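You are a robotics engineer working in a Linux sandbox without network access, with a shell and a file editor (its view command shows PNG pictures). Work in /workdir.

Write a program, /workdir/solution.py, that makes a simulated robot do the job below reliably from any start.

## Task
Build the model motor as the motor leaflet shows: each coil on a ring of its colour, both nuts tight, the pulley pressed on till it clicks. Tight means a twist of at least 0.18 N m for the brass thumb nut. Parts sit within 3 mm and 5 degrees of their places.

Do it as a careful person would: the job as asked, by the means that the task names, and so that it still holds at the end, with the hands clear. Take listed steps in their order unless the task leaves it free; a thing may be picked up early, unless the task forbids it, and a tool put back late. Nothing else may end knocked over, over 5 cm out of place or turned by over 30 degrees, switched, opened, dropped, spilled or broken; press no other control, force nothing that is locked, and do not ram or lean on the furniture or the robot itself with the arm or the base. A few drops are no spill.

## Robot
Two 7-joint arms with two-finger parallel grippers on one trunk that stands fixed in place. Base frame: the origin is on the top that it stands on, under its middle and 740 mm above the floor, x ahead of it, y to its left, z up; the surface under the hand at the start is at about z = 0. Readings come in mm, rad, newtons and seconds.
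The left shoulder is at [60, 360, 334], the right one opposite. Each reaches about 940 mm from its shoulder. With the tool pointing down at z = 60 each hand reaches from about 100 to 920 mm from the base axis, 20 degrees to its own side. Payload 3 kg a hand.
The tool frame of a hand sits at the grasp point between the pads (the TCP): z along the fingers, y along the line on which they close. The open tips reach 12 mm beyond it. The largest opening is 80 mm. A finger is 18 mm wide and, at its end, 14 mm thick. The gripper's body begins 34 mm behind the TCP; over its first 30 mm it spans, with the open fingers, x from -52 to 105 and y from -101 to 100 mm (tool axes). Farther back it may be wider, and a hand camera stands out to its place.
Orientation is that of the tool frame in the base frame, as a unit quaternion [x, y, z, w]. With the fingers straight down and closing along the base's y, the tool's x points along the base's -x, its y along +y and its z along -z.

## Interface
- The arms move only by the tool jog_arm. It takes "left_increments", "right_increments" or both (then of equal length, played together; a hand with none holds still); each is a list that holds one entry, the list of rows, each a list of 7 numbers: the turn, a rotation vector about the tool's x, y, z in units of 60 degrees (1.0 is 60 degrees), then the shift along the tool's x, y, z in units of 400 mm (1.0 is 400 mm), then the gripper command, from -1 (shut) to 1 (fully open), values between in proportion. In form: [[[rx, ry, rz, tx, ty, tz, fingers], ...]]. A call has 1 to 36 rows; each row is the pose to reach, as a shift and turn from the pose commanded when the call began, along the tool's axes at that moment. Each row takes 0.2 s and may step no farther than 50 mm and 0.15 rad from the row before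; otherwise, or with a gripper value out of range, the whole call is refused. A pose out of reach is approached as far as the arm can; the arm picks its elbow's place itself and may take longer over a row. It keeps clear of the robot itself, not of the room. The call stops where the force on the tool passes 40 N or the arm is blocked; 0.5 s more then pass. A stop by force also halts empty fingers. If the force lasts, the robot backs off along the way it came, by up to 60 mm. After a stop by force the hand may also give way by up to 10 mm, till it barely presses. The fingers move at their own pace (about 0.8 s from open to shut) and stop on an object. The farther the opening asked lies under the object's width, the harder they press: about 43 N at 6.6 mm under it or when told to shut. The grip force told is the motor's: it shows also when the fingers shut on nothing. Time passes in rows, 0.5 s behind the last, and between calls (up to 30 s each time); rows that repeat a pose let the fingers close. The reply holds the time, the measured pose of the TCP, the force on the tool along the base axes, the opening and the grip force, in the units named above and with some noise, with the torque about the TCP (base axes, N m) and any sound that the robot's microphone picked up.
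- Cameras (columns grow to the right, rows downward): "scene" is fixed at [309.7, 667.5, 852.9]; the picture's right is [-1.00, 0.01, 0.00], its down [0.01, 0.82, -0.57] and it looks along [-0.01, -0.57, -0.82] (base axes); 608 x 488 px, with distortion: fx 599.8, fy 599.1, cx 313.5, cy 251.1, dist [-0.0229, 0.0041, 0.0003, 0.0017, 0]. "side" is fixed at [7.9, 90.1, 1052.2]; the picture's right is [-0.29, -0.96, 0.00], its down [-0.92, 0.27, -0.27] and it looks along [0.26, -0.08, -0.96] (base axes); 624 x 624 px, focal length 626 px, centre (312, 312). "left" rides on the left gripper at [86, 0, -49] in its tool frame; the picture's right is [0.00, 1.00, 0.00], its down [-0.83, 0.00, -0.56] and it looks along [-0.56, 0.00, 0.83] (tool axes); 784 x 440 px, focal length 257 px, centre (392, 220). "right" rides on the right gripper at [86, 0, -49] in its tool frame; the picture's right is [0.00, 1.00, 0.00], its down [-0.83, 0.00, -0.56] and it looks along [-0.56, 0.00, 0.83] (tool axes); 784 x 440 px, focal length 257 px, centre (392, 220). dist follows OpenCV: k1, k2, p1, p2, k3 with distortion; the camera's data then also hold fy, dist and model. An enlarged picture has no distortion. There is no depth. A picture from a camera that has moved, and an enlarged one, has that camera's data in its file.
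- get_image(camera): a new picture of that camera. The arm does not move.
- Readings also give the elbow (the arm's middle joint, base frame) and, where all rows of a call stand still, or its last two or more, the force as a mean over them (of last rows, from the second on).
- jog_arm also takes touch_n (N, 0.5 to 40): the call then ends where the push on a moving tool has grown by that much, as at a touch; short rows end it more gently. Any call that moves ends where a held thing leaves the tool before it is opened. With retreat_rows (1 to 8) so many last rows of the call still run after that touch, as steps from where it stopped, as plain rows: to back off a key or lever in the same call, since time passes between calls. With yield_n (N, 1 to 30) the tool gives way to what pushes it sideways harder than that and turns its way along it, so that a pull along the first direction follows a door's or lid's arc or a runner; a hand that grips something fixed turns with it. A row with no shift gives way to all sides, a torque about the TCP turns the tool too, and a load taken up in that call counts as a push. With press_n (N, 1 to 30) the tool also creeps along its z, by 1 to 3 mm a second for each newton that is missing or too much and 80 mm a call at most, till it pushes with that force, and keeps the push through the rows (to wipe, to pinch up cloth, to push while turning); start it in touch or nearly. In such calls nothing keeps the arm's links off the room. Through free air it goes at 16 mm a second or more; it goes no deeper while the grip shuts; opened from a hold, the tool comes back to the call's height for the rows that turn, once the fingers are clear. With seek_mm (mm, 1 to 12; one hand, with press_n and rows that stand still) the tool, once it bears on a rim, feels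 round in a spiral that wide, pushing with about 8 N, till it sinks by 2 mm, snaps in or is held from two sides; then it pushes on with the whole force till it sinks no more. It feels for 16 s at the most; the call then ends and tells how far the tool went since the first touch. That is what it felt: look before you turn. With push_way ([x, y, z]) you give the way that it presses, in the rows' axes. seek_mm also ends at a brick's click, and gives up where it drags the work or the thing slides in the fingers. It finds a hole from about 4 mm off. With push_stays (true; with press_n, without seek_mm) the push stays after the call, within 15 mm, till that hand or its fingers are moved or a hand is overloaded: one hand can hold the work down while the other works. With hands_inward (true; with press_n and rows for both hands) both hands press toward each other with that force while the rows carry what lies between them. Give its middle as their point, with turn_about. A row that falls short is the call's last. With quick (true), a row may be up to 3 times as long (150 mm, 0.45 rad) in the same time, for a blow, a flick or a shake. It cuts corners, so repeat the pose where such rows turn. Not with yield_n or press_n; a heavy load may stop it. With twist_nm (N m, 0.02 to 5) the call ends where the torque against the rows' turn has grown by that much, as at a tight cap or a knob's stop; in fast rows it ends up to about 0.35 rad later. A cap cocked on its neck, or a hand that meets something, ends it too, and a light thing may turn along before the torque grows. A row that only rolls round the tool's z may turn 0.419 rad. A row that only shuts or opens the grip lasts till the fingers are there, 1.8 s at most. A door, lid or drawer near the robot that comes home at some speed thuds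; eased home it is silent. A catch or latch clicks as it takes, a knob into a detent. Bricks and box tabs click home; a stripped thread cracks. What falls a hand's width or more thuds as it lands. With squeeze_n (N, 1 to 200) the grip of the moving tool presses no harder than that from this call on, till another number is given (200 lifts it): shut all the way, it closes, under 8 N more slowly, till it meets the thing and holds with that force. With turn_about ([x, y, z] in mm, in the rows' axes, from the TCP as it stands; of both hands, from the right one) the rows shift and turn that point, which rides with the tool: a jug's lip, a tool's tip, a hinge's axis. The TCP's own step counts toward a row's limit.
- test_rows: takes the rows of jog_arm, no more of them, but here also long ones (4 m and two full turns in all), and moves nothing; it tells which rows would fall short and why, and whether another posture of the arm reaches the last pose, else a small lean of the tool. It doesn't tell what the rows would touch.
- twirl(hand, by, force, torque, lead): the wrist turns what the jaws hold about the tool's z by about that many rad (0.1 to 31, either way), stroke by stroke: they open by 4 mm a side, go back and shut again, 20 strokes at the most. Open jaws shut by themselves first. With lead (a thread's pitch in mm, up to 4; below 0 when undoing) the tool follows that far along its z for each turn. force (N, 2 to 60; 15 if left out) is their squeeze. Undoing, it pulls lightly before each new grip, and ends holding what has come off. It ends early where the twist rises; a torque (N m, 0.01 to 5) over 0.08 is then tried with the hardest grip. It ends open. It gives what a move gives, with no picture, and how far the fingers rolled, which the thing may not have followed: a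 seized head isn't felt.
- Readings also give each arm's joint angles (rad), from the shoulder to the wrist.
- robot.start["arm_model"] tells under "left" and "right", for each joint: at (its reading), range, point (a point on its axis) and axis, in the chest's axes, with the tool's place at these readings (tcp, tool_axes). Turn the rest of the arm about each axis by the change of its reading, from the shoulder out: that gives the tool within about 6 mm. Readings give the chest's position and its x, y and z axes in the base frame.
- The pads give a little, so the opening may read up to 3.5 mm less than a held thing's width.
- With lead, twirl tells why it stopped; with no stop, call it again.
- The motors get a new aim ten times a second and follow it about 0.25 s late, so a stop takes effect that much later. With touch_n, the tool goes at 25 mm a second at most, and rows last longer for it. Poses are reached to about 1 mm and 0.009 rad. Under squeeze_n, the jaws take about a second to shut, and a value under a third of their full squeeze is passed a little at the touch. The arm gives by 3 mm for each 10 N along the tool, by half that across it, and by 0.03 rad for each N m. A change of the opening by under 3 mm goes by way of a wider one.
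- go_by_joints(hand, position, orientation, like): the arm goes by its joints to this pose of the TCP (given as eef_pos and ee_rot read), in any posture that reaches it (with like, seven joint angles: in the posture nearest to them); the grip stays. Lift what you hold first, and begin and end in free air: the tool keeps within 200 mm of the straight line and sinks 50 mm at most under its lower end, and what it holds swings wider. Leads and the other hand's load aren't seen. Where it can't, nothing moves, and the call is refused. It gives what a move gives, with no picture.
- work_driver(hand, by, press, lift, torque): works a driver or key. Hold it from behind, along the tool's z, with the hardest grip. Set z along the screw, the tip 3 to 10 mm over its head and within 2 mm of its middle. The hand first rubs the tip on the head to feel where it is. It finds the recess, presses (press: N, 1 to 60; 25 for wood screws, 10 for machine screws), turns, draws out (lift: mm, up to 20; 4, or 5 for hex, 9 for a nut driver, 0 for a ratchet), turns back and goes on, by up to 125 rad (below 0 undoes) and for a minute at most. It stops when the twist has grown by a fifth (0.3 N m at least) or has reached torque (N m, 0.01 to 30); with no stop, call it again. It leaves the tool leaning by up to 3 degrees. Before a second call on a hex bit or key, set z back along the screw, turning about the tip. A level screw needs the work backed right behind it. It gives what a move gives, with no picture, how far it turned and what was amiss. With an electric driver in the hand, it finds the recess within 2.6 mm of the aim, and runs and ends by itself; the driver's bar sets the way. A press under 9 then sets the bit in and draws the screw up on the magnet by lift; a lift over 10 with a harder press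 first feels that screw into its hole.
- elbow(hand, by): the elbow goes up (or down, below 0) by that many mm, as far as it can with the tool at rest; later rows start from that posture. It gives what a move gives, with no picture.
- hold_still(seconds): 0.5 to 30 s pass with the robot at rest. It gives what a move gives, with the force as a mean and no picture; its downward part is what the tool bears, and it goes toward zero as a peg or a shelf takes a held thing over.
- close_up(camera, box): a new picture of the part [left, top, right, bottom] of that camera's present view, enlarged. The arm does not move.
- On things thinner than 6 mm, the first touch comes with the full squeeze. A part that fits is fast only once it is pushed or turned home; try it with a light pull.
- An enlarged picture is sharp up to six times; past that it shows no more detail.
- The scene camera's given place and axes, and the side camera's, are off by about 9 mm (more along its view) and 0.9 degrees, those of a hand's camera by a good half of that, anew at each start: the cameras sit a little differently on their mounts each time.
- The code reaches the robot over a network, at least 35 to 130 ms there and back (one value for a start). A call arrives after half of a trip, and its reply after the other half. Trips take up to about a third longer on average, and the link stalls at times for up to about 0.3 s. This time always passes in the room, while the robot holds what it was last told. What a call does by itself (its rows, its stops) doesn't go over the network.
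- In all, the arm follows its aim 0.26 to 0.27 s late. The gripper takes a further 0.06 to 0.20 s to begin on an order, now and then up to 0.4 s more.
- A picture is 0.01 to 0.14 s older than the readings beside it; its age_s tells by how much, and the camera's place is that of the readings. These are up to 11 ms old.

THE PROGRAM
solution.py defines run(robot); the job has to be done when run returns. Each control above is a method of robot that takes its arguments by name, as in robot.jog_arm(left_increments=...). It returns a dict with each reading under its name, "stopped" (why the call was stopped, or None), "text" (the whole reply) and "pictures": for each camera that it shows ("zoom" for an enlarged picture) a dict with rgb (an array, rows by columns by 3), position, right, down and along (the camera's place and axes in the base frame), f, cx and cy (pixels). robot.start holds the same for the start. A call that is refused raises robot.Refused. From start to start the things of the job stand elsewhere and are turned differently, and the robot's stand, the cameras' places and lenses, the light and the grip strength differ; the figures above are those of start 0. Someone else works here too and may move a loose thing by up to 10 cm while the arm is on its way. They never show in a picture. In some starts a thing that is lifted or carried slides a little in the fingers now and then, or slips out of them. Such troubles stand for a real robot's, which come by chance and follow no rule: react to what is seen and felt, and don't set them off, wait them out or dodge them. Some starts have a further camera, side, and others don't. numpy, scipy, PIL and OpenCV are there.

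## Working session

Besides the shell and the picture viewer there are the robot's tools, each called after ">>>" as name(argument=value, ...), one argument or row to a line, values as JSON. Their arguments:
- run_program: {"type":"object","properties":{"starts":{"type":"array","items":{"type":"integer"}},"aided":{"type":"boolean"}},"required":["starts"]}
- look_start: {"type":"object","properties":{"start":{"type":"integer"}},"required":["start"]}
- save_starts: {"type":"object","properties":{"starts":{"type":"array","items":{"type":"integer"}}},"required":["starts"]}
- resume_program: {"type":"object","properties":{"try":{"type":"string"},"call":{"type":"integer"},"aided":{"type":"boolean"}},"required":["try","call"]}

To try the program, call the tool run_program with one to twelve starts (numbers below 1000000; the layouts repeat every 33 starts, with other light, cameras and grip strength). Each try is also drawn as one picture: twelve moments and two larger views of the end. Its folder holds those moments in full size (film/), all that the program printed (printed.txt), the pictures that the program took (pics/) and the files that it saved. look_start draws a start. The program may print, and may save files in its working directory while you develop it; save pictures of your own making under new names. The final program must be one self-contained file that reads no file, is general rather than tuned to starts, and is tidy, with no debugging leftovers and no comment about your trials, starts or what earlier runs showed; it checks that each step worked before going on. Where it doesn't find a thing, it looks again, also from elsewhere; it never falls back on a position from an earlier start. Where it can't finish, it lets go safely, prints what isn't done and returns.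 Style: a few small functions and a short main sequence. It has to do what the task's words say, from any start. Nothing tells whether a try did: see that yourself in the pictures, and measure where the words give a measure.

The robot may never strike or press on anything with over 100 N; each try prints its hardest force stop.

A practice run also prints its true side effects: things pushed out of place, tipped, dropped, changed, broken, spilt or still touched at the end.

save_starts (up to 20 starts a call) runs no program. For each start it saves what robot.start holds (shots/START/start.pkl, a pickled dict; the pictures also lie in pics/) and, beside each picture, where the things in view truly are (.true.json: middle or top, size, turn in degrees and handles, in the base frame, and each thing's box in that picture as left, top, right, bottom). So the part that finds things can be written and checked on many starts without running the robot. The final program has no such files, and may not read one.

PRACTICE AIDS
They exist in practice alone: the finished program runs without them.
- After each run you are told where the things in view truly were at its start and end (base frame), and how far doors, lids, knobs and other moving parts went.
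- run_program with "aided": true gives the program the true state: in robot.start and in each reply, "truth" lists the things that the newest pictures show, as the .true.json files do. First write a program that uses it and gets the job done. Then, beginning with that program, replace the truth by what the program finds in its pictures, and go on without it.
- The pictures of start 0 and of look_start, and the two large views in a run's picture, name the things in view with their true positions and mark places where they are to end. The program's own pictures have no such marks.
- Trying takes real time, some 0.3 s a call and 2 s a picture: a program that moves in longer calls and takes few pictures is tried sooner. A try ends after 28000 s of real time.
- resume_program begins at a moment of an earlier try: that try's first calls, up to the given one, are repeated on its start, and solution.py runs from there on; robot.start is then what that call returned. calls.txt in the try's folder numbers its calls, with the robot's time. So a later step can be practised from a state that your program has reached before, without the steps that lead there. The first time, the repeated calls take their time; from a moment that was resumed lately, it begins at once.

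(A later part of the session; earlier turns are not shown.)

```bash
cd /workdir && cat src/e_see.py src/f_map.py src/g_find.py
```

```text
# ---------------------------------------------------------------- seeing: outlines against edges

FAINT = 0.05  # the contrast of an edge that counts half


class View:
    """A picture from a hand's camera."""

    def __init__(self, picture, hand):
        self.hand, self.rgb, self.f = hand, np.ascontiguousarray(picture["rgb"], np.uint8), picture["f"]
        self.centre = np.array([picture["cx"], picture["cy"]]) - 0.5
        self.place = np.array(picture["position"], float)
        self.given = Rotation.from_matrix(np.transpose([picture[k] for k in ("right", "down", "along")])).as_matrix()
        self.tool, self.fingers = (hand.pos, hand.rot), [corners[:6] for corners in hand_boxes(hand.width)]
        self.fields = {}

    @property
    def eye(self):
        return self.place + self.given @ self.hand.mount[:3]

    @property
    def axes(self):
        return self.given @ spin(self.hand.mount[3:])

    @cached_property
    def hsv(self):
        return cv2.cvtColor((self.rgb / self.hand.white).astype(np.float32) / 255, cv2.COLOR_RGB2HSV)

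    def project(self, points):
        local = (points - self.eye) @ self.axes
        return self.centre + self.f * local[..., :2] / np.maximum(local[..., 2:], 1)

    def rays(self, pixels):
        flat = (pixels - self.centre) / self.f
        return np.concatenate([flat, np.ones_like(flat[..., :1])], -1) @ self.axes.T

    def inside(self, pixels):
        return ((pixels > 3) & (pixels < np.array(self.rgb.shape[1::-1]) - 4)).all(-1)

    def shows(self, points):
        """Which points are in the picture and not behind the fingers."""
        pos, rot = self.tool
        return self.inside(self.project(points)) & ~behind_boxes((points - pos) @ rot, (self.eye - pos) @ rot,
                                                                 *self.fingers)

    def clear(self):
        """The picture's pixels that the fingers leave free."""
        mask = np.ones(self.rgb.shape[:2], np.uint8)
        for low, high in zip(*self.fingers):
            corners = np.array(list(product(*zip(low - 3, high + 3)))) @ self.tool[1].T + self.tool[0]
            cv2.fillConvexPoly(mask, cv2.convexHull(self.project(corners).astype(np.int32)), 0)
        return mask

    def pixel(self, point):
        """The size of a pixel at a point."""
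        return max((point - self.eye) @ self.axes[:, 2], 1) / self.f

    def shrink(self, point, size):
        """The factor by which to shrink the picture for pixels of about that size at a point."""
        return 2 ** (np.clip(round(2 * np.log2(size / self.pixel(point))), 0, 8) / 2)

    def edges(self, shrink):
        """Each pixel's contrast, and the contrast times the cosine and the sine of twice its direction."""
        if shrink not in self.fields:
            image = cv2.resize(self.rgb, None, fx=1 / shrink, fy=1 / shrink, interpolation=cv2.INTER_AREA)
            image = cv2.GaussianBlur(image.astype(np.float32), (0, 0), 0.6)
            logs = np.log(image + 25)
            logs -= 0.7 * logs.mean(2, keepdims=True)  # colour counts more than shade
            x, y = (cv2.Scharr(logs, -1, *way) / 10 for way in ((1, 0), (0, 1)))
            xx, yy, xy = (x * x).sum(2), (y * y).sum(2), (x * y).sum(2)
            strength = np.sqrt(xx + yy) + 1e-6
            self.fields[shrink] = np.dstack([strength, (xx - yy) / strength, 2 * xy / strength])
        return self.fields[shrink]

    def across(self, pixels, normals, shrink):
        """The contrast at pixels, and how much of it runs along the normals (from -1 to 1)."""
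        field = sample(self.edges(shrink), (pixels + 0.5) / shrink - 0.5)
        x, y = normals[..., 0], normals[..., 1]
        return field[..., 0], (field[..., 1] * (x * x - y * y) + field[..., 2] * 2 * x * y) / (field[..., 0] + 1e-9)


def white_of(views):
    """A camera's colour cast, from the bright, pale surfaces that it saw."""
    pixels = np.vstack([view.rgb[::8, ::8].reshape(-1, 3) for view in views]) + 1.0
    pixels = pixels[pixels.max(1) < 250]
    pale = pixels[pixels.min(1) > np.percentile(pixels.min(1), 65)]
    return np.median(pale / pale.mean(1, keepdims=True), 0)


def sample(image, pixels):
    return cv2.remap(image, pixels.astype(np.float32), None, cv2.INTER_LINEAR)


def behind_boxes(points, eye, low, high):
    a, b = ((bound - points[:, None]) / (eye - points + 1e-9)[:, None] for bound in (low, high))
    return (np.maximum(np.minimum(a, b).max(2), 0) < np.minimum(np.maximum(a, b).min(2), 1)).any(1)


def behind(points, eye, thing):
    """Which points a thing hides from an eye."""
    points, eye = (points - thing.pos) @ thing.rot, (eye - thing.pos) @ thing.rot
    hidden = np.zeros(len(points), bool)
    if thing.shape.rods:
        rods, way = np.array(thing.shape.rods, float), (eye - points + 1e-9)[:, None]
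        off, flat = points[:, None, :2] - rods[:, :2], (way[..., :2] ** 2).sum(2)
        middle = -(off * way[..., :2]).sum(2) / flat
        half = np.sqrt(np.maximum(middle ** 2 - ((off ** 2).sum(2) - (rods[:, 2] - 0.1) ** 2) / flat, 0))
        a, b = ((z - points[:, 2:]) / way[..., 2] for z in (rods[:, 3] + 0.1, rods[:, 4] - 0.1))
        enter, leave = np.maximum(middle - half, np.minimum(a, b)), np.minimum(middle + half, np.maximum(a, b))
        hidden |= (np.maximum(enter, 0) < np.minimum(leave, 1)).any(1)
    for x, y, bottom, top in thing.shape.blocks:
        hidden |= behind_boxes(points, eye, np.array([[-x, -y, bottom]]) + 0.1, np.array([[x, y, top]]) - 0.1)
    return hidden


def outline(thing, view, screens=()):
    """The edges that a thing should show in a view: their points, their normals in the picture, their lengths there."""
    eye, parts = (view.eye - thing.pos) @ thing.rot, [thing.shape.rims]
    for x, y, radius, bottom, top in thing.shape.rods:
        bearing, reach = np.arctan2(eye[1] - y, eye[0] - x), gap(eye, np.array([x, y, 0]))
        for side in (-1, 1) if reach > radius and top - bottom > 4 else ():
            t = bearing + side * np.arccos(radius / reach)
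            foot = x + radius * np.cos(t), y + radius * np.sin(t)
            parts.append(line((*foot, bottom), (*foot, top)))
    edges = np.vstack(parts)
    points, stretches = thing.at(edges[:, :3]), edges[:, 3:] @ thing.rot.T
    seen, raised = view.shows(points), points + 1.5 * unit(view.eye - points)
    for screen in (thing, *screens):
        seen &= ~behind(raised, view.eye, screen)
    along = view.project(points[seen] + stretches[seen] / 2) - view.project(points[seen] - stretches[seen] / 2)
    return points[seen], unit(along)[:, ::-1] * [1, -1], np.linalg.norm(along, axis=1)


def agreement(thing, view, shifts, size, screens=()):
    """For each shift of a thing, how well a view's edges follow its outline; and the outline's length in mm."""
    points, normals, lengths = outline(thing, view, screens)
    if len(points) < 8:
        return np.zeros(len(shifts)), 0.0
    contrast, along = view.across(view.project(points + shifts[:, None]), normals, view.shrink(thing.middle, size))
    return (along * contrast / (contrast + FAINT)) @ lengths / lengths.sum(), lengths.sum() * view.pixel(thing.middle)


def misfits(thing, view, size, screens=()):
    """For the outline's points: how far off the nearest edge is (pixels), its weight, and the pull per mm of a shift."""
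    points, normals, lengths = outline(thing, view, screens)
    if len(points) < 8:
        return np.zeros((0, 3)), np.zeros(0), np.zeros(0), np.zeros((0, 3))
    shrink, pixels, steps = view.shrink(thing.middle, size), view.project(points), np.arange(-3, 3.1, 0.5)
    contrast, along = view.across(pixels[:, None] + steps[:, None] * shrink * normals[:, None], normals[:, None], shrink)
    profile = gaussian_filter1d(contrast * np.maximum(along, 0), 1.0, axis=1, mode="nearest")
    before, here, after = profile[:, :-2], profile[:, 1:-1], profile[:, 2:]
    merit = (here > before) * (here >= after) * here / (here + FAINT) * np.exp(-steps[1:-1] ** 2 / 8)
    best = np.arange(len(points)), merit.argmax(1)
    offsets = steps[1:-1][best[1]] + 0.25 * (before - after)[best] / ((before - 2 * here + after)[best] - 1e-9)
    slope = np.c_[normals, -((pixels - view.centre) / view.f * normals).sum(1)] @ view.axes.T
    pull = slope * view.f / shrink / ((points - view.eye) @ view.axes[:, 2:])
    return points, np.clip(offsets, -3, 3), merit[best] * np.minimum(lengths / shrink / 3, 1), pull


def robust_step(jacobian, offsets, weights, give, gone):
    """The change that best removes offsets, where each unknown may give so much and has gone so far already."""
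    change, stiffness = np.zeros(len(give)), 1 / (np.asarray(give, float) + 1e-6) ** 2
    for spread in (1.5, 0.8, 0.5, 0.4):
        weighted = jacobian.T * weights / (1 + ((offsets - jacobian @ change) / spread) ** 2)
        change = np.linalg.solve(weighted @ jacobian + np.diag(stiffness), weighted @ offsets - stiffness * gone)
    return change


def fit(thing, views, give, sizes, axes=np.eye(3), screens=()):
    """A thing moved onto the views' edges; give is how far it may shift along and turn about the axes (mm, rad)."""
    thing, gone = replace(thing), np.zeros(6)
    for size in sizes:
        points, offsets, weights, pull = map(np.concatenate, zip(*[misfits(thing, v, size, screens) for v in views]))
        middle = thing.middle
        jacobian = np.c_[pull @ axes, np.cross(points - middle, pull) @ axes]
        change = robust_step(jacobian, offsets, weights, give, gone)
        gone, twist = gone + change, spin(axes @ change[3:])
        thing.pos, thing.rot = middle + axes @ change[:3] + twist @ (thing.pos - middle), twist @ thing.rot
    scores, lengths = np.transpose([np.hstack(agreement(thing, v, np.zeros((1, 3)), sizes[-1], screens)) for v in views])
    thing.score = scores @ lengths / (lengths.sum() + 10)
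    return thing


# ---------------------------------------------------------------- seeing: the heights of the surroundings

CELL, CORNER, CELLS = 8.0, np.array([-160.0, -1000.0]), (115, 250)
FLOOR = -740.0


def texture(view):
    """A picture's fine pattern at even contrast, blank where the fingers are."""
    image = cv2.GaussianBlur(np.log(view.rgb.mean(2, dtype=np.float32) + 30), (0, 0), 0.6)
    fine = image - cv2.GaussianBlur(image, (0, 0), 2.5)
    return fine / np.sqrt(cv2.GaussianBlur(fine ** 2, (0, 0), 2.5) + 0.015 ** 2) * view.clear()


def level_map(view, z):
    """The matrix that takes (x, y, 1) on a level plane to a view's pixels."""
    lens = np.array([[view.f, 0, view.centre[0]], [0, view.f, view.centre[1]], [0, 0, 1]])
    return lens @ view.axes.T @ np.c_[np.eye(3)[:, :2], z * UP - view.eye]


def matched_points(view, others, patterns):
    """The points (in the camera's axes) at which a view's pattern is found again in others from the same height."""
    levels = view.eye[2] - 1 / np.linspace(1 / (view.eye[2] + 20), 1 / (view.eye[2] - 300), 110)
    best, found = np.zeros((2, *patterns[view][::2, ::2].shape), np.float32)
    for z in (FLOOR, *levels):
        back, likeness = np.linalg.inv(level_map(view, z)), []
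        for other in others:
            warped = cv2.warpPerspective(patterns[other], level_map(other, z) @ back, view.rgb.shape[1::-1],
                                         flags=cv2.INTER_LINEAR | cv2.WARP_INVERSE_MAP)
            likeness.append(cv2.GaussianBlur(cv2.pyrDown(patterns[view] * warped), (0, 0), 1.0))
        score = (np.sum(likeness, 0) - np.min(likeness, 0)) / (len(others) - 1)
        found[score > best], best = z, np.maximum(best, score)
    contrast = view.edges(1)[..., 0]
    on_edge = (contrast > 0.6 * cv2.dilate(contrast, np.ones((9, 9), np.uint8)))[::2, ::2]
    rows, columns = np.nonzero((best > 0.36) & on_edge & (found > FLOOR))
    rays = view.rays(2.0 * np.c_[columns, rows])
    return rays * ((found[rows, columns] - view.eye[2]) / rays[:, 2])[:, None] @ view.axes


def relief(views):
    """For each of a row of views, the points in space that it shares with its neighbours."""
    patterns = {view: texture(view) for view in views}
    return {view: matched_points(view, sorted(views, key=lambda v: abs(v.eye[1] - view.eye[1]))[1:5], patterns)
            for view in views}


def agreed_points(reliefs):
    """The raised points that at least three views found, in the base frame."""
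    clouds = [view.eye + points @ view.axes.T for view, points in reliefs.items()]
    clouds = [cloud[cloud[:, 2] > 12] for cloud in clouds]
    points = np.vstack(clouds)
    votes = sum(np.isfinite(KDTree(cloud).query(points, distance_upper_bound=5)[0]) for cloud in clouds)
    return points[votes >= 3]


def obstacles(points, things):
    """A cloud for all that stands about, from seen points; what these show of known things is left out."""
    for thing in things:
        points = points[KDTree(thing.skin).query(points)[0] > 14]
    cells = ((points[:, :2] - CORNER) // CELL).astype(int)
    inside = ((cells >= 0) & (cells < CELLS)).all(1)
    tops, counts = np.zeros((2, *CELLS), np.float32)
    np.maximum.at(tops, tuple(cells[inside].T), points[inside, 2])
    np.add.at(counts, tuple(cells[inside].T), 1)
    tops[cv2.blur(counts, (3, 3)) < 1] = 0
    tops = cv2.morphologyEx(tops, cv2.MORPH_CLOSE, np.ones((5, 5), np.uint8))
    _, islands, sizes, _ = cv2.connectedComponentsWithStats((tops > 0).astype(np.uint8))
    tops[sizes[islands, cv2.CC_STAT_AREA] < 40] = 0
    ahead = int((350 - CORNER[0]) / CELL)  # the plain tops and the backs of tall things out there do not show
    tall = np.where(tops[ahead:] > 190, tops[ahead:] + 40, 0)
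    tops[ahead:] = np.maximum(tops[ahead:], cv2.dilate(tall, np.ones((9, 1), np.uint8), anchor=(0, 8)))
    sides = cv2.erode(tops, np.ones((3, 3), np.uint8))
    return np.array([(*(CORNER + CELL * (np.array(cell) + 0.5)), z) for cell in zip(*np.nonzero(tops))
                     for z in np.arange(tops[cell], min(sides[cell] + 8, tops[cell] - 1), -14)]).reshape(-1, 3)


# ---------------------------------------------------------------- seeing: finding things

# From which hue to which, and the least saturation.
TINTS = {"red": (-14, 11, 0.35), "orange": (12, 24, 0.5), "bronze": (20, 34, 0.58), "wood": (26, 38, 0.38),
         "yellow": (33, 60, 0.38), "green": (120, 147, 0.38), "blue": (214, 240, 0.3), "copper": (8, 30, 0.4)}
SURE = 0.48  # the score from which a thing counts as seen


def tinted(hsv, tint):
    low, high, least = TINTS[tint]
    return ((hsv[..., 0] - low) % 360 < high - low) & (hsv[..., 1] > least) & (hsv[..., 2] > 0.06)


def colours(view, points):
    columns, rows = view.project(points[view.shows(points)]).round().astype(int).T
    return view.hsv[rows, columns]


def likely(kind, view, places):
    """Those places that are in view and have the tints of a kind about them."""
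    lift = min(0.8 * kind.shape.height, 45 if kind is ROTOR else SLAB_TOP) * UP
    places = places[view.inside(view.project(places + lift))]
    for tint in kind.tints:
        if len(places):
            side = int(2 * kind.reach / view.pixel(places.mean(0) + lift)) + 1
            near = cv2.blur(tinted(view.hsv, tint).astype(np.float32), (side, side))
            places = places[map_coordinates(near, view.project(places + lift).T[::-1], order=0) > kind.share]
    return places


def resting(kind, tilts):
    """The ways in which a kind can lie on a level surface at some tilts, with its middle over the origin."""
    poses = []
    for tilt in tilts:
        step = 6 if kind.shape.blocks else 15 if tilt % 180 else 360
        for yaw in range(0, 180 if kind.reversible else 360, step):
            thing = Thing(kind, np.zeros(3), turn("z", yaw) @ turn("x", tilt))
            poses.append(thing.moved(-np.r_[thing.middle[:2], thing.skin[:, 2].min()]))
    return poses


def best(things):
    return max(things, key=lambda thing: thing.score)


def nearest(views, thing, count):
    return sorted(views, key=lambda view: gap(view.eye, thing.pos))[:count]


def apart(things, least):
    """The best things, without those that lie near a better one."""
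    kept = []
    for thing in sorted(things, key=lambda thing: -thing.score):
        if all(gap(thing.middle, other.middle) > least for other in kept):
            kept.append(thing)
    return kept


def guesses(poses, view, places, size, screens):
    """The poses and places at which a thing's outline follows a view's edges best."""
    side = max(view.eye[2] / 7, 25)
    patches = np.unique(places // [side, side, 5], axis=0, return_inverse=True)[1].ravel()
    for patch in np.unique(patches):
        own = places[patches == patch]
        scores = np.array([agreement(pose.moved(own.mean(0)), view, own - own.mean(0), size, screens)[0]
                           for pose in poses])
        while scores.max() > 0.22:
            pose, place = np.unravel_index(scores.argmax(), scores.shape)
            yield replace(poses[pose].moved(own[place]), score=scores.max())
            scores[:, gap(own, own[place]) < 20] = 0


def overlap(thing, view):
    """How well a thing covers the patch of its tint, from 0 to 1."""
    points = grid(thing.middle, thing.kind.reach + 9, max(1.2, thing.kind.reach / 20))
    points = points[view.shows(points) & (gap(points, thing.middle) < thing.kind.reach + 9)]
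    covered, hsv = behind(points + 50 * unit(points - view.eye), view.eye, thing), colours(view, points)
    patch = tinted(hsv, thing.kind.tints[0])
    if patch.sum() < 20:
        return 0.0
    patch |= tinted(hsv, "copper") & (thing.shape is BOBBIN)
    return (covered & patch).sum() / (covered | patch).sum()


def scales(thing, views, size):
    """Pixel sizes to fit at, from size down to the finest that the views give."""
    finest = max(0.3, min(view.pixel(thing.middle) for view in views))
    return [*np.geomspace(max(size, finest), finest, 4), finest]


def settled(thing, views, size, screens=()):
    """A resting thing, fitted to views from a guess that is good to about size."""
    loose = thing.kind is ROTOR or thing.kind is BRIDGE and thing.axis[2] < 0.999
    thing = fit(thing, views, [8, 8, 0.1 + 3 * loose, 0.1 * loose, 0.1 * loose, 0.2], scales(thing, views, size),
                screens=screens)
    if thing.kind.small or thing.kind is STAND:
        thing.score = (thing.score + np.mean([overlap(thing, view) for view in views])) / 2
    return thing


def placed(thing, view, shifts, screens=()):
    """A thing at that one of some shifts at which its outline follows a view's edges best."""
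    scores = agreement(thing, view, shifts, 1.0, screens)[0]
    return replace(thing.moved(shifts[scores.argmax()]), score=scores.max())


def examined(kind, place, views, screens):
    """The small thing that lies within about 10 mm of a place, in the resting pose that suits the views best."""
    rough = [placed(pose.moved(place), views[0], grid(np.zeros(3), 10, 1), screens) for pose in resting(kind, kind.tilts)]
    for pose in rough:
        pose.score += overlap(pose, views[0]) + (abs(pose.axis[2]) > 0.9)
    return best(settled(pose, views, 1.2, screens) for pose in sorted(rough, key=lambda pose: -pose.score)[:5])


def search(kind, views, places, count=1, screens=()):
    """The things of a kind that views show at some places, the best first; places lie on a grid of 2 mm."""
    size, found = 2.0 if kind.small or kind is SPACER else 4.0, []
    places = places[~((places - places[:1])[:, :2].round() % size).any(1)]
    for tilt in kind.tilts[:1 if kind.small else None]:
        poses, rough = resting(kind, [tilt]), []
        for view in views:
            own = places[abs(places[:, 1] - view.eye[1]) < (110 if len(views) > 4 else np.inf)]
            rough += guesses(poses, view, likely(kind, view, own), size, screens)
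        for thing in apart(rough, max(10, kind.reach / 2))[:6 + 2 * count if kind.tints else 30]:
            own = nearest([view for view in views if view.shows(thing.middle[None])[0]], thing, 6)
            own = [view for view in own if view.hand is own[0].hand][:3]
            if own:
                found.append(examined(kind, thing.pos, own, screens) if kind.small else settled(thing, own, size, screens))
        found = apart([thing for thing in found if thing.score > SURE], 15)
        if sum(thing.score > SURE + 0.15 for thing in found) >= count:
            break
    return found


def calibrate(plate, views, size):
    """Fits the mount of one hand's camera, and the plate's place, to its views of the plate."""
    hand, gone = views[0].hand, np.r_[np.zeros(6), views[0].hand.mount]
    for size in np.geomspace(size, 0.35, 9):
        rows = []
        for view in views:
            points, offsets, weights, pull = misfits(plate, view, size)
            rows.append(np.c_[pull, np.cross(points - plate.pos, pull), -pull @ view.axes,
                              -np.cross(points - view.eye, pull) @ view.axes, offsets, weights])
        rows = np.vstack(rows)
        change = robust_step(rows[:, :12], rows[:, 12], rows[:, 13], [50, 50, 0, 0, 0, 0.2] + [4] * 3 + [0.008] * 3, gone)
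        gone = gone + change
        plate, hand.mount = replace(plate, pos=plate.pos + change[:3], rot=spin(change[3:6]) @ plate.rot), gone[6:]
    return fit(plate, views, np.zeros(6), [0.35])
```

```bash
cd /workdir && cat src/h_bench.py src/j_main.py src/dev.py exp/full.py exp/quick.py exp/skip.py
```

```text
# ---------------------------------------------------------------- the bench

EYE, SIGHT = np.array([86.0, 0.0, -49.0]), np.array([-0.56, 0.0, 0.83])  # a hand's camera in the tool frame


class Bench:
    """The hands, and what is known of the things about them."""

    def __init__(self, robot):
        self.hands = [Hand(robot, side) for side in ("left", "right")]
        self.surroundings = robot_cloud(self.hands)
        self.motor = self.stand = None  # the motor is the base plate with all that sits on it
        self.wanted = list(PARTS)  # the kinds of the parts that are not yet on the motor
        self.loose = []
        self.last = None  # the plan that a hand last went for
        self.failed = []  # plans that came to nothing in this step

    def things(self):
        return [thing for thing in (self.motor, self.stand, *self.loose) if thing]

    def parts(self, kind):
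        return [thing for thing in self.loose if thing.kind is kind]

    def cloud(self, without=None):
        return np.vstack([self.surroundings] + [thing.skin for thing in self.things() if thing is not without])

    def add(self, kind, seat):
        """Notes that a part is on the motor."""
        self.wanted.remove(kind)
        self.failed = []
        self.motor = replace(self.motor, kind=replace(PLATE, shape=self.motor.shape + kind.shape.at(seat)))

    def park(self, hand):
        """Takes a hand high up to its own side; False if it does not get there."""
        side = np.sign(hand.chain.shoulder[1])
        pos = np.array([150.0, 750.0 * side, 380.0])
        if gap(hand.pos, pos) < 20:
            return True
        plans = reachable([Plan(hand, pos, pointing(yaw * side), pos) for yaw in (75, 0, 150)], self.surroundings)
        for rise in (0, 100):
            if rise:
                hand.jog(hand.aim[0] + rise * UP, touch_n=10)
            if any(travel(plan, self.cloud()) for plan in plans):
                return True
        return False

    def arrive(self, plans):
        """Takes a hand over the first plan that proves possible, the other hand out of its way; None if none does."""
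        tried, failures = [], Counter()
        for plan in sorted(plans, key=lambda plan: plan.cost + 30 * sum(map(plan.resembles, self.failed))):
            hand, group = plan.hand, (plan.hand, round(plan.rot[2, 0], 1))
            if failures[group] >= 6 or any(map(plan.resembles, tried)):
                continue
            tried.append(plan)
            failures[group] += 1
            self.last = plan
            if not self.park(self.hands[hand is self.hands[0]]):
                raise Trouble("the other arm does not get out of the way")
            if not hand.may_reach(plan.over, plan.rot):
                continue
            if not hand.held and abs(hand.width - plan.opening) > 1.5:
                hand.fingers(plan.opening)
            if travel(plan, self.cloud()) and hand.can_jog(plan.pos, plan.rot):
                return plan
        return None

    def levels(self, centre, reach):
        """The places about a centre at which a loose part could rest: on the table, on the stand and on the motor."""
        flat = grid(centre * [1, 1, 0], reach, 2)
        on_stand = self.stand.covers(flat) if self.stand else np.zeros(len(flat), bool)
        over_motor = flat[self.motor.covers(flat) & (gap(flat, self.motor.pos) > 20)]
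        rods, on_motor = np.array(self.motor.shape.rods), []
        margins = cdist(over_motor[:, :2], self.motor.at(rods[:, :3] * [1, 1, 0])[:, :2]) - rods[:, 2]
        for z in {*rods[rods[:, 2] > 40, 4], *(block[3] for block in self.motor.shape.blocks)}:
            rising = (rods[:, 3] < z + 10) & (rods[:, 4] > z)
            on_motor.append(over_motor[(margins[:, rising] > 11).all(1)] + z * UP)
        return flat[~on_stand & ~self.motor.covers(flat)], flat[on_stand] + SLAB_TOP * UP, np.vstack(on_motor)


def look(hand, point=None, span=None):
    """A view from a hand's camera: all of it, or enlarged so that it is about span wide at a point."""
    if point is None:
        return View(hand.robot.get_image(camera=hand.side)["pictures"][hand.side], hand)
    lens = hand.robot.start["pictures"][hand.side]
    size = np.array(lens["rgb"].shape[1::-1])
    x, y, depth = np.array([[0, 1, 0], np.cross(SIGHT, [0, 1, 0]), SIGHT]) @ (hand.rot.T @ (point - hand.pos) - EYE)
    half = size * np.clip(span * lens["f"] / depth / size[0], 1 / 6, 1) / 2
    middle = np.clip(size / 2 + lens["f"] * np.array([x, y]) / depth, half, size - half)
    reply = hand.robot.close_up(camera=hand.side, box=np.r_[middle - half, middle + half].round().astype(int).tolist())
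    return View(reply["pictures"]["zoom"], hand)


def sweep(bench, hand, middle=0.0, reach=900.0, shift=0.0):
    """Views from high over a hand's half of the table, each a wide one and one twice as large."""
    side = np.sign(hand.chain.shoulder[1])
    rot, pairs = pointing(-90 * side, 34), []
    eyes = [np.array([x + shift, side * (20 + 100 * k + shift), 480])
            for k, x in enumerate((300, 380, 260, 340, 410, 280, 360, 290, 370))]
    for eye in eyes[::1 if abs(hand.pos[1]) < 400 else -1]:
        pos = eye - rot @ EYE
        if abs(eye[1] - middle) < reach and bench.arrive(reachable([Plan(hand, pos, rot, pos)], bench.surroundings)):
            pairs.append((look(hand), look(hand, eye * [1, 1, 0], 730)))
    return [wide for wide, _ in pairs], [large for _, large in pairs]


def near_views(bench, hands, target, wishes):
    """Views of a point from close by, one for each tilt wished for, with the hand turned another way for each."""
    cloud, views = bench.cloud(), []
    for wish in wishes:
        plans = []
        for hand, yaw, tilt, distance in product(hands, range(0, 360, 20), set(wishes), (200, 280)):
            rot = pointing(yaw, tilt)
            pos = target - rot @ (EYE + distance * SIGHT)
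            if all(angle(rot[:, 1], view.tool[1][:, 1]) > 55 for view in views):
                plans.append(Plan(hand, pos, rot, pos, 4 * (tilt != wish) + distance / 10))
        if plan := bench.arrive(reachable(with_room(plans, cloud, 20), cloud)):
            views.append(look(plan.hand, target, 380))
    return views


def take_stock(bench, wide, large):
    """Finds the stand and the loose parts in the views of a sweep; each is first looked for where its kind is kept."""
    area, found = (np.array([330.0, bench.motor.pos[1], 0.0]), (400, 540)), []
    bench.stand = next(iter(search(STAND, wide, np.vstack(bench.levels(*area)[:2]) * [1, 1, 0])), None)
    table, stand, motor = bench.levels(*area)
    clear = table[KDTree(bench.surroundings[:, :2]).query(table[:, :2], distance_upper_bound=20)[0] > 20]
    orders = {SPACER: (stand, motor, clear), ROTOR: (np.vstack([table, stand * [1, 1, 0]]), stand, motor)}
    for kind, count in Counter(bench.wanted).items():
        own = []
        for places in orders.get(kind, (table, stand, motor)):
            if sum(thing.score > SURE + 0.06 for thing in own) < count:
                own = apart(own + search(kind, large, places, count, [bench.motor]), 15)
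        found += own[:count + 2]
    bench.loose = []
    for thing in apart(found, 12):
        if len(bench.parts(thing.kind)) < bench.wanted.count(thing.kind):
            bench.loose.append(thing)


def survey(bench):
    """Looks over the table: finds the base plate, fits the cameras to it, finds the parts and maps all else."""
    for hand in bench.hands:
        hand.jog(np.array([min(hand.pos[0], 520), hand.pos[1], 400.0]))
    wide, large = {}, {}
    for shift in (0, 50):
        for hand in bench.hands:
            wide[hand], large[hand] = sweep(bench, hand, shift=shift)
            hand.white = white_of(wide[hand])
        plates = search(PLATE, sum(wide.values(), []), grid(np.array([380.0, 0.0, 0.0]), (300, 760), 2))
        if plates:
            break
    else:
        raise Trouble("the base plate is not to be seen")
    far = {}
    for hand in bench.hands:
        far[hand] = nearest(wide[hand], plates[0], 4) + nearest(large[hand], plates[0], 4)
    for hand in sorted(bench.hands, key=lambda hand: -gap(hand.chain.shoulder, plates[0].pos)):
        bench.motor = calibrate(plates[0], far[hand], 10)
    reliefs = {view: points for views in wide.values() for view, points in relief(views).items()}
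    bench.surroundings = np.vstack([robot_cloud(bench.hands), obstacles(agreed_points(reliefs), [bench.motor])])
    for hand in bench.hands[::-1]:
        near = near_views(bench, [hand], bench.motor.at(30 * UP), (0, 34, 0, 34))
        plate = calibrate(bench.motor, far[hand] + near, 6)
        bench.motor = plate if len(near) > 2 else bench.motor
    take_stock(bench, sum(wide.values(), []), sum(large.values(), []))
    bench.surroundings = np.vstack([robot_cloud(bench.hands), obstacles(agreed_points(reliefs), bench.things())])
    return [ring_tint(sum(large.values(), []), bench.motor.at(core + SLAB_TOP * UP)) for core in CORES]


def ring_tint(views, centre):
    """The colour of the ring round a core."""
    hsv = np.vstack([colours(view, centre + ring(15.7, 40)) for view in views if gap(view.eye, centre) < 200])
    return max(COILS, key=lambda tint: tinted(hsv, tint).sum())


def look_round(bench, shift, screens):
    """Finds the motor, the stand and the loose parts anew, from above."""
    wide, large = [], []
    for hand in bench.hands:
        own = sweep(bench, hand, bench.motor.pos[1], 480, shift)
        wide, large = wide + own[0], large + own[1]
    bench.motor = refound(bench.motor, nearest(wide, bench.motor, 3), screens, 160)
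    take_stock(bench, wide, large)


def refound(motor, views, screens, reach=24):
    """The motor as some views show it: about where it was, or else pushed aside by up to reach."""
    found = best(settled(motor, views, size, screens) for size in (1.5, 4.0))
    if found.score < SURE + 0.1:
        poses = [Thing(motor.kind, np.zeros(3), turn("z", yaw) @ motor.rot) for yaw in np.linspace(-reach, reach, 17) / 4]
        for guess in apart(guesses(poses, views[0], grid(motor.pos, reach, 4), 4.0, screens), 10)[:4]:
            other = settled(guess, views, 4.0, screens)
            found = other if other.score > max(found.score + 0.05, 0.8 * SURE) else found
    dump("motor", views, guess=motor, found=[found], screens=list(screens))
    return found

# ---------------------------------------------------------------- the job

def leaflet(rings):
    """The steps of the leaflet in their order, given the colours of the rings."""
    coils = [Step(COILS[tint], core + 20 * UP, 46) for tint in ("red", "yellow", "blue")
             for core, own in zip(CORES, rings) if own == tint]
    return [Step(BUSH, 12 * UP, 20), *coils, Step(ROTOR, 14 * UP, 30),
            *(Step(SPACER, stud + 20 * UP, 100) for stud in STUDS), Step(BRIDGE, 80 * UP, 118), Step(BUSH, 82 * UP, 118),
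            *(Step(NUT, stud + 90 * UP, 100) for stud in STUDS), Step(PULLEY, 106 * UP, 118)]


def free_hands(bench):
    """Puts down what a hand holds, and lifts the hands out of the work."""
    for hand in bench.hands:
        try:
            if hand.held:
                set_down(bench, hand)
        except Trouble as trouble:
            print(f"putting a part down: {trouble}")
            if hand.held:
                hand.held = None
                hand.jog(hand.aim[0] * [1, 1, 0], step=10, touch_n=4)
        if hand.pos[2] < 170 or not hand.opening:
            hand.fingers(hand.width + SPARE)
        if hand.pos[2] < 170:
            hand.jog(hand.aim[0] * [1, 1, 0] + 170 * UP, step=20, touch_n=15)


def try_step(bench, step):
    """Fetches a part, turns it over on the table as often as it needs, and puts it on the motor."""
    for _ in range(4):
        hand = fetch(bench, step)
        if put_on(bench, hand, step):
            if step.kind in FASTENERS or sits(bench, [look(hand)], step):
                return
            raise Trouble("it is not on its seat")
        set_down(bench, hand)
    raise Trouble("it does not go on")


def there_already(bench, step):
    """True if a part for a step is missing from the table and turns out to sit on its seat."""
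    goal = step.done(bench.motor)
    if sum(gap(thing.middle, goal.middle) > 15 for thing in bench.parts(step.kind)) >= bench.wanted.count(step.kind):
        return False
    views = near_views(bench, bench.hands, goal.middle, (0, 0))
    return bool(views) and sits(bench, views, step)


def carry_out(bench, step):
    """Does one step; after a mishap it looks round again and starts the step afresh."""
    for attempt in range(8):
        try:
            if attempt:
                look_round(bench, 40 * (attempt % 3 - 1), [step.done(bench.motor)])
            if not (attempt and there_already(bench, step)):
                try_step(bench, step)
            return bench.add(step.kind, step.seat)
        except Trouble as trouble:
            print(f"{step.kind.name}: {trouble}")
            log("TROUBLE", trouble)
            bench.failed.append(bench.last)
            free_hands(bench)
    raise Trouble(f"the {step.kind.name} could not be put on")


def run(robot):
    bench = Bench(robot)
    try:
        for step in leaflet(survey(bench)):
            log("=====", step.kind.name, robot.n)
            carry_out(bench, step)
        print("The motor is built.")
    except Trouble as trouble:
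        print(f"Stopped: {trouble}. Not on the motor: {', '.join(kind.name for kind in bench.wanted)}.")
    free_hands(bench)
    for hand in bench.hands:
        bench.park(hand)

# ---- development only
import time as _time
_LOG = open("log.txt", "w")
np.set_printoptions(suppress=True, precision=1, linewidth=200)
def log(*a):
    print(*a, file=_LOG, flush=True)
class Spy:
    def __init__(self, robot):
        self._r = robot; self.start = robot.start; self.Refused = robot.Refused; self.n = 0; self.k = 0; self.t = 0
    def __getattr__(self, name):
        def call(**kw):
            side = kw.get("hand") or kw.get("camera") or ("left" if "left_increments" in kw else "right")
            args = {k: v for k, v in kw.items() if not k.endswith("increments") and k not in ("hand", "camera", "like", "orientation", "position")}
            self.n += 1
            try:
                r = getattr(self._r, name)(**kw)
            except self.Refused as e:
                self.n -= 1
                log(f"  #{self.n} {name} {side} REFUSED {e}", np.round(kw.get("position", 0)), np.round(kw.get("like", 0), 2).tolist()); raise
            if isinstance(r, str): log("STR", r); return r
            extra = [l for l in r["text"].split("\n") if not l.startswith(("left_", "right_", "chest", "time_s", "left joints", "right joints", "head", "taken")) and "has an f" not in l and "stops so far" not in l]
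            extra = [l.replace("the force on the tool changed by as much as was asked; the commanded pose now lies on the row's line, as far along as the tool got", "TOUCH") for l in extra]
            if name == "test_rows":
                if "every row" not in r["text"]: log(f"  #{self.n} test {side[0]}", "NO CLEAR" if "no clear" in r["text"] else "other posture", len(kw[side + "_increments"][0]), *__import__("re").findall(r"\((row[^;]*);", r["text"])[:1])
            elif "time_s" in r:
                rows = kw.get(side + "_increments")
                d = np.array(rows[0][-1][3:6]) * 400 if rows else ""
                dq = f"dq {abs(np.array(kw['like']) - r[side + '_joint angles']).max():.2f}" if "like" in kw else ""
                log(f"  #{self.n} t{r['time_s']} {name} {side[0]} {d} {args or ''} -> {r[side + '_eef_pos']} F{r[side + '_contact_force']} T{r[side + '_wrist_torque'][2]} w{r[side + '_width']} g{r[side + '_grip_force']} {dq}", extra or "")
            else:
                for p in r["pictures"].values(): p["call"] = self.k; self.k += 1
                log(f"  #{self.n} {name} {side[0]} {args or ''} pic {self.k - 1}", extra or "")
            return r
        return call
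import pickle as _pickle
_DUMPS = []
def dump(tag, views, **things):
    def plain(x):
        return [plain(y) for y in x] if isinstance(x, (list, tuple)) else (x.kind.name, x.pos, x.rot, x.score, (x.shape.rods, x.shape.blocks, x.shape.circles))
    _DUMPS.append((tag, [dict(call=v.call, place=v.place, tool=v.tool, width=v.width, mount=v.hand.mount.copy(), white=v.hand.white, side=v.hand.side) for v in views], {k: plain(t) for k, t in things.items()}))
    _pickle.dump(_DUMPS, open("dumps.pkl", "wb"))
_init = View.__init__
def _spy_init(self, picture, hand):
    _init(self, picture, hand); self.call = picture.get("call"); self.width = hand.width
View.__init__ = _spy_init

class Enough(BaseException):
    pass
_log, _troubles = log, [0]
def log(*a):
    if a[0] == "=====": a = (*a, "wall", _time.strftime("%H:%M:%S"))
    _log(*a)
    if a[0] == "TROUBLE":
        _troubles[0] += 1
        if _troubles[0] >= MAX_TROUBLES: raise Enough()
MAX_TROUBLES = 6
_survey = survey
def survey(bench):
    rings = _survey(bench)
    _pickle.dump((bench.surroundings, (bench.motor.pos, bench.motor.rot), (bench.stand.pos, bench.stand.rot), [(f.kind.name, f.pos, f.rot) for f in bench.loose]), open("bench.pkl", "wb"))
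    log("survey", len(bench.loose), [(t.kind.name, round(t.score, 2)) for t in bench.things() if t.score < 0.56], [h.mount[:3] for h in bench.hands])
    return rings
_run = run
def run(robot):
    import traceback
    log("begin wall", _time.strftime("%H:%M:%S"))
    try:
        _run(Spy(robot))
    except Enough:
        print("ENOUGH")
    except Exception:
        log(traceback.format_exc()); raise
    log("cpu", _time.process_time(), "wall", _time.strftime("%H:%M:%S"))

def _quick(hand, aim):
    if not lower(hand, aim, 8.3):
        return False
    hand.held = None
    hand.read(hand.robot.twirl(hand=hand.side, by=5, force=15, torque=0.3, lead=1.0))
    hand.opening = hand.width
    log("   depth", hand.pos - aim.pos)
    if hand.width < NUT.width: raise Trouble("it does not get tight on its seat")
    return True
FASTENERS[NUT] = _quick

# development: take the survey from an earlier run of the same start
import os as _os, glob as _glob, json as _json
def _earlier(bench):
    here = np.array(bench.hands[0].robot.start["left_eef_pos"])
    me = bench.hands[0].robot.start["pictures"]["left"]
    for f in sorted(_glob.glob("/workdir/runs/*/bench.pkl"))[::-1]:
        d = _os.path.dirname(f)
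        j = _glob.glob(d + "/pics/000_left.json")
        if j and _os.path.exists(d + "/dumps.pkl") and np.allclose(_json.load(open(j[0]))["position"], me["position"], atol=0.06):
            return d
_full_survey = survey
def survey(bench):
    d = _earlier(bench)
    if not d: return _full_survey(bench)
    log("survey from", d)
    K = {k.name: k for k in PARTS}
    bench.surroundings, m, s, loose = _pickle.load(open(d + "/bench.pkl", "rb"))
    bench.motor, bench.stand, bench.loose = Thing(PLATE, *m), Thing(STAND, *s), [Thing(K[n], p, r) for n, p, r in loose]
    for tag, vs, ts in _pickle.load(open(d + "/dumps.pkl", "rb")):
        h = bench.hands[vs[0]["side"] == "right"]; h.mount, h.white = vs[0]["mount"], vs[0]["white"]
    for hand in bench.hands:
        hand.jog(np.array([min(hand.pos[0], 520), hand.pos[1], 400.0]))
    return ["yellow", "blue", "red"] * 2
```

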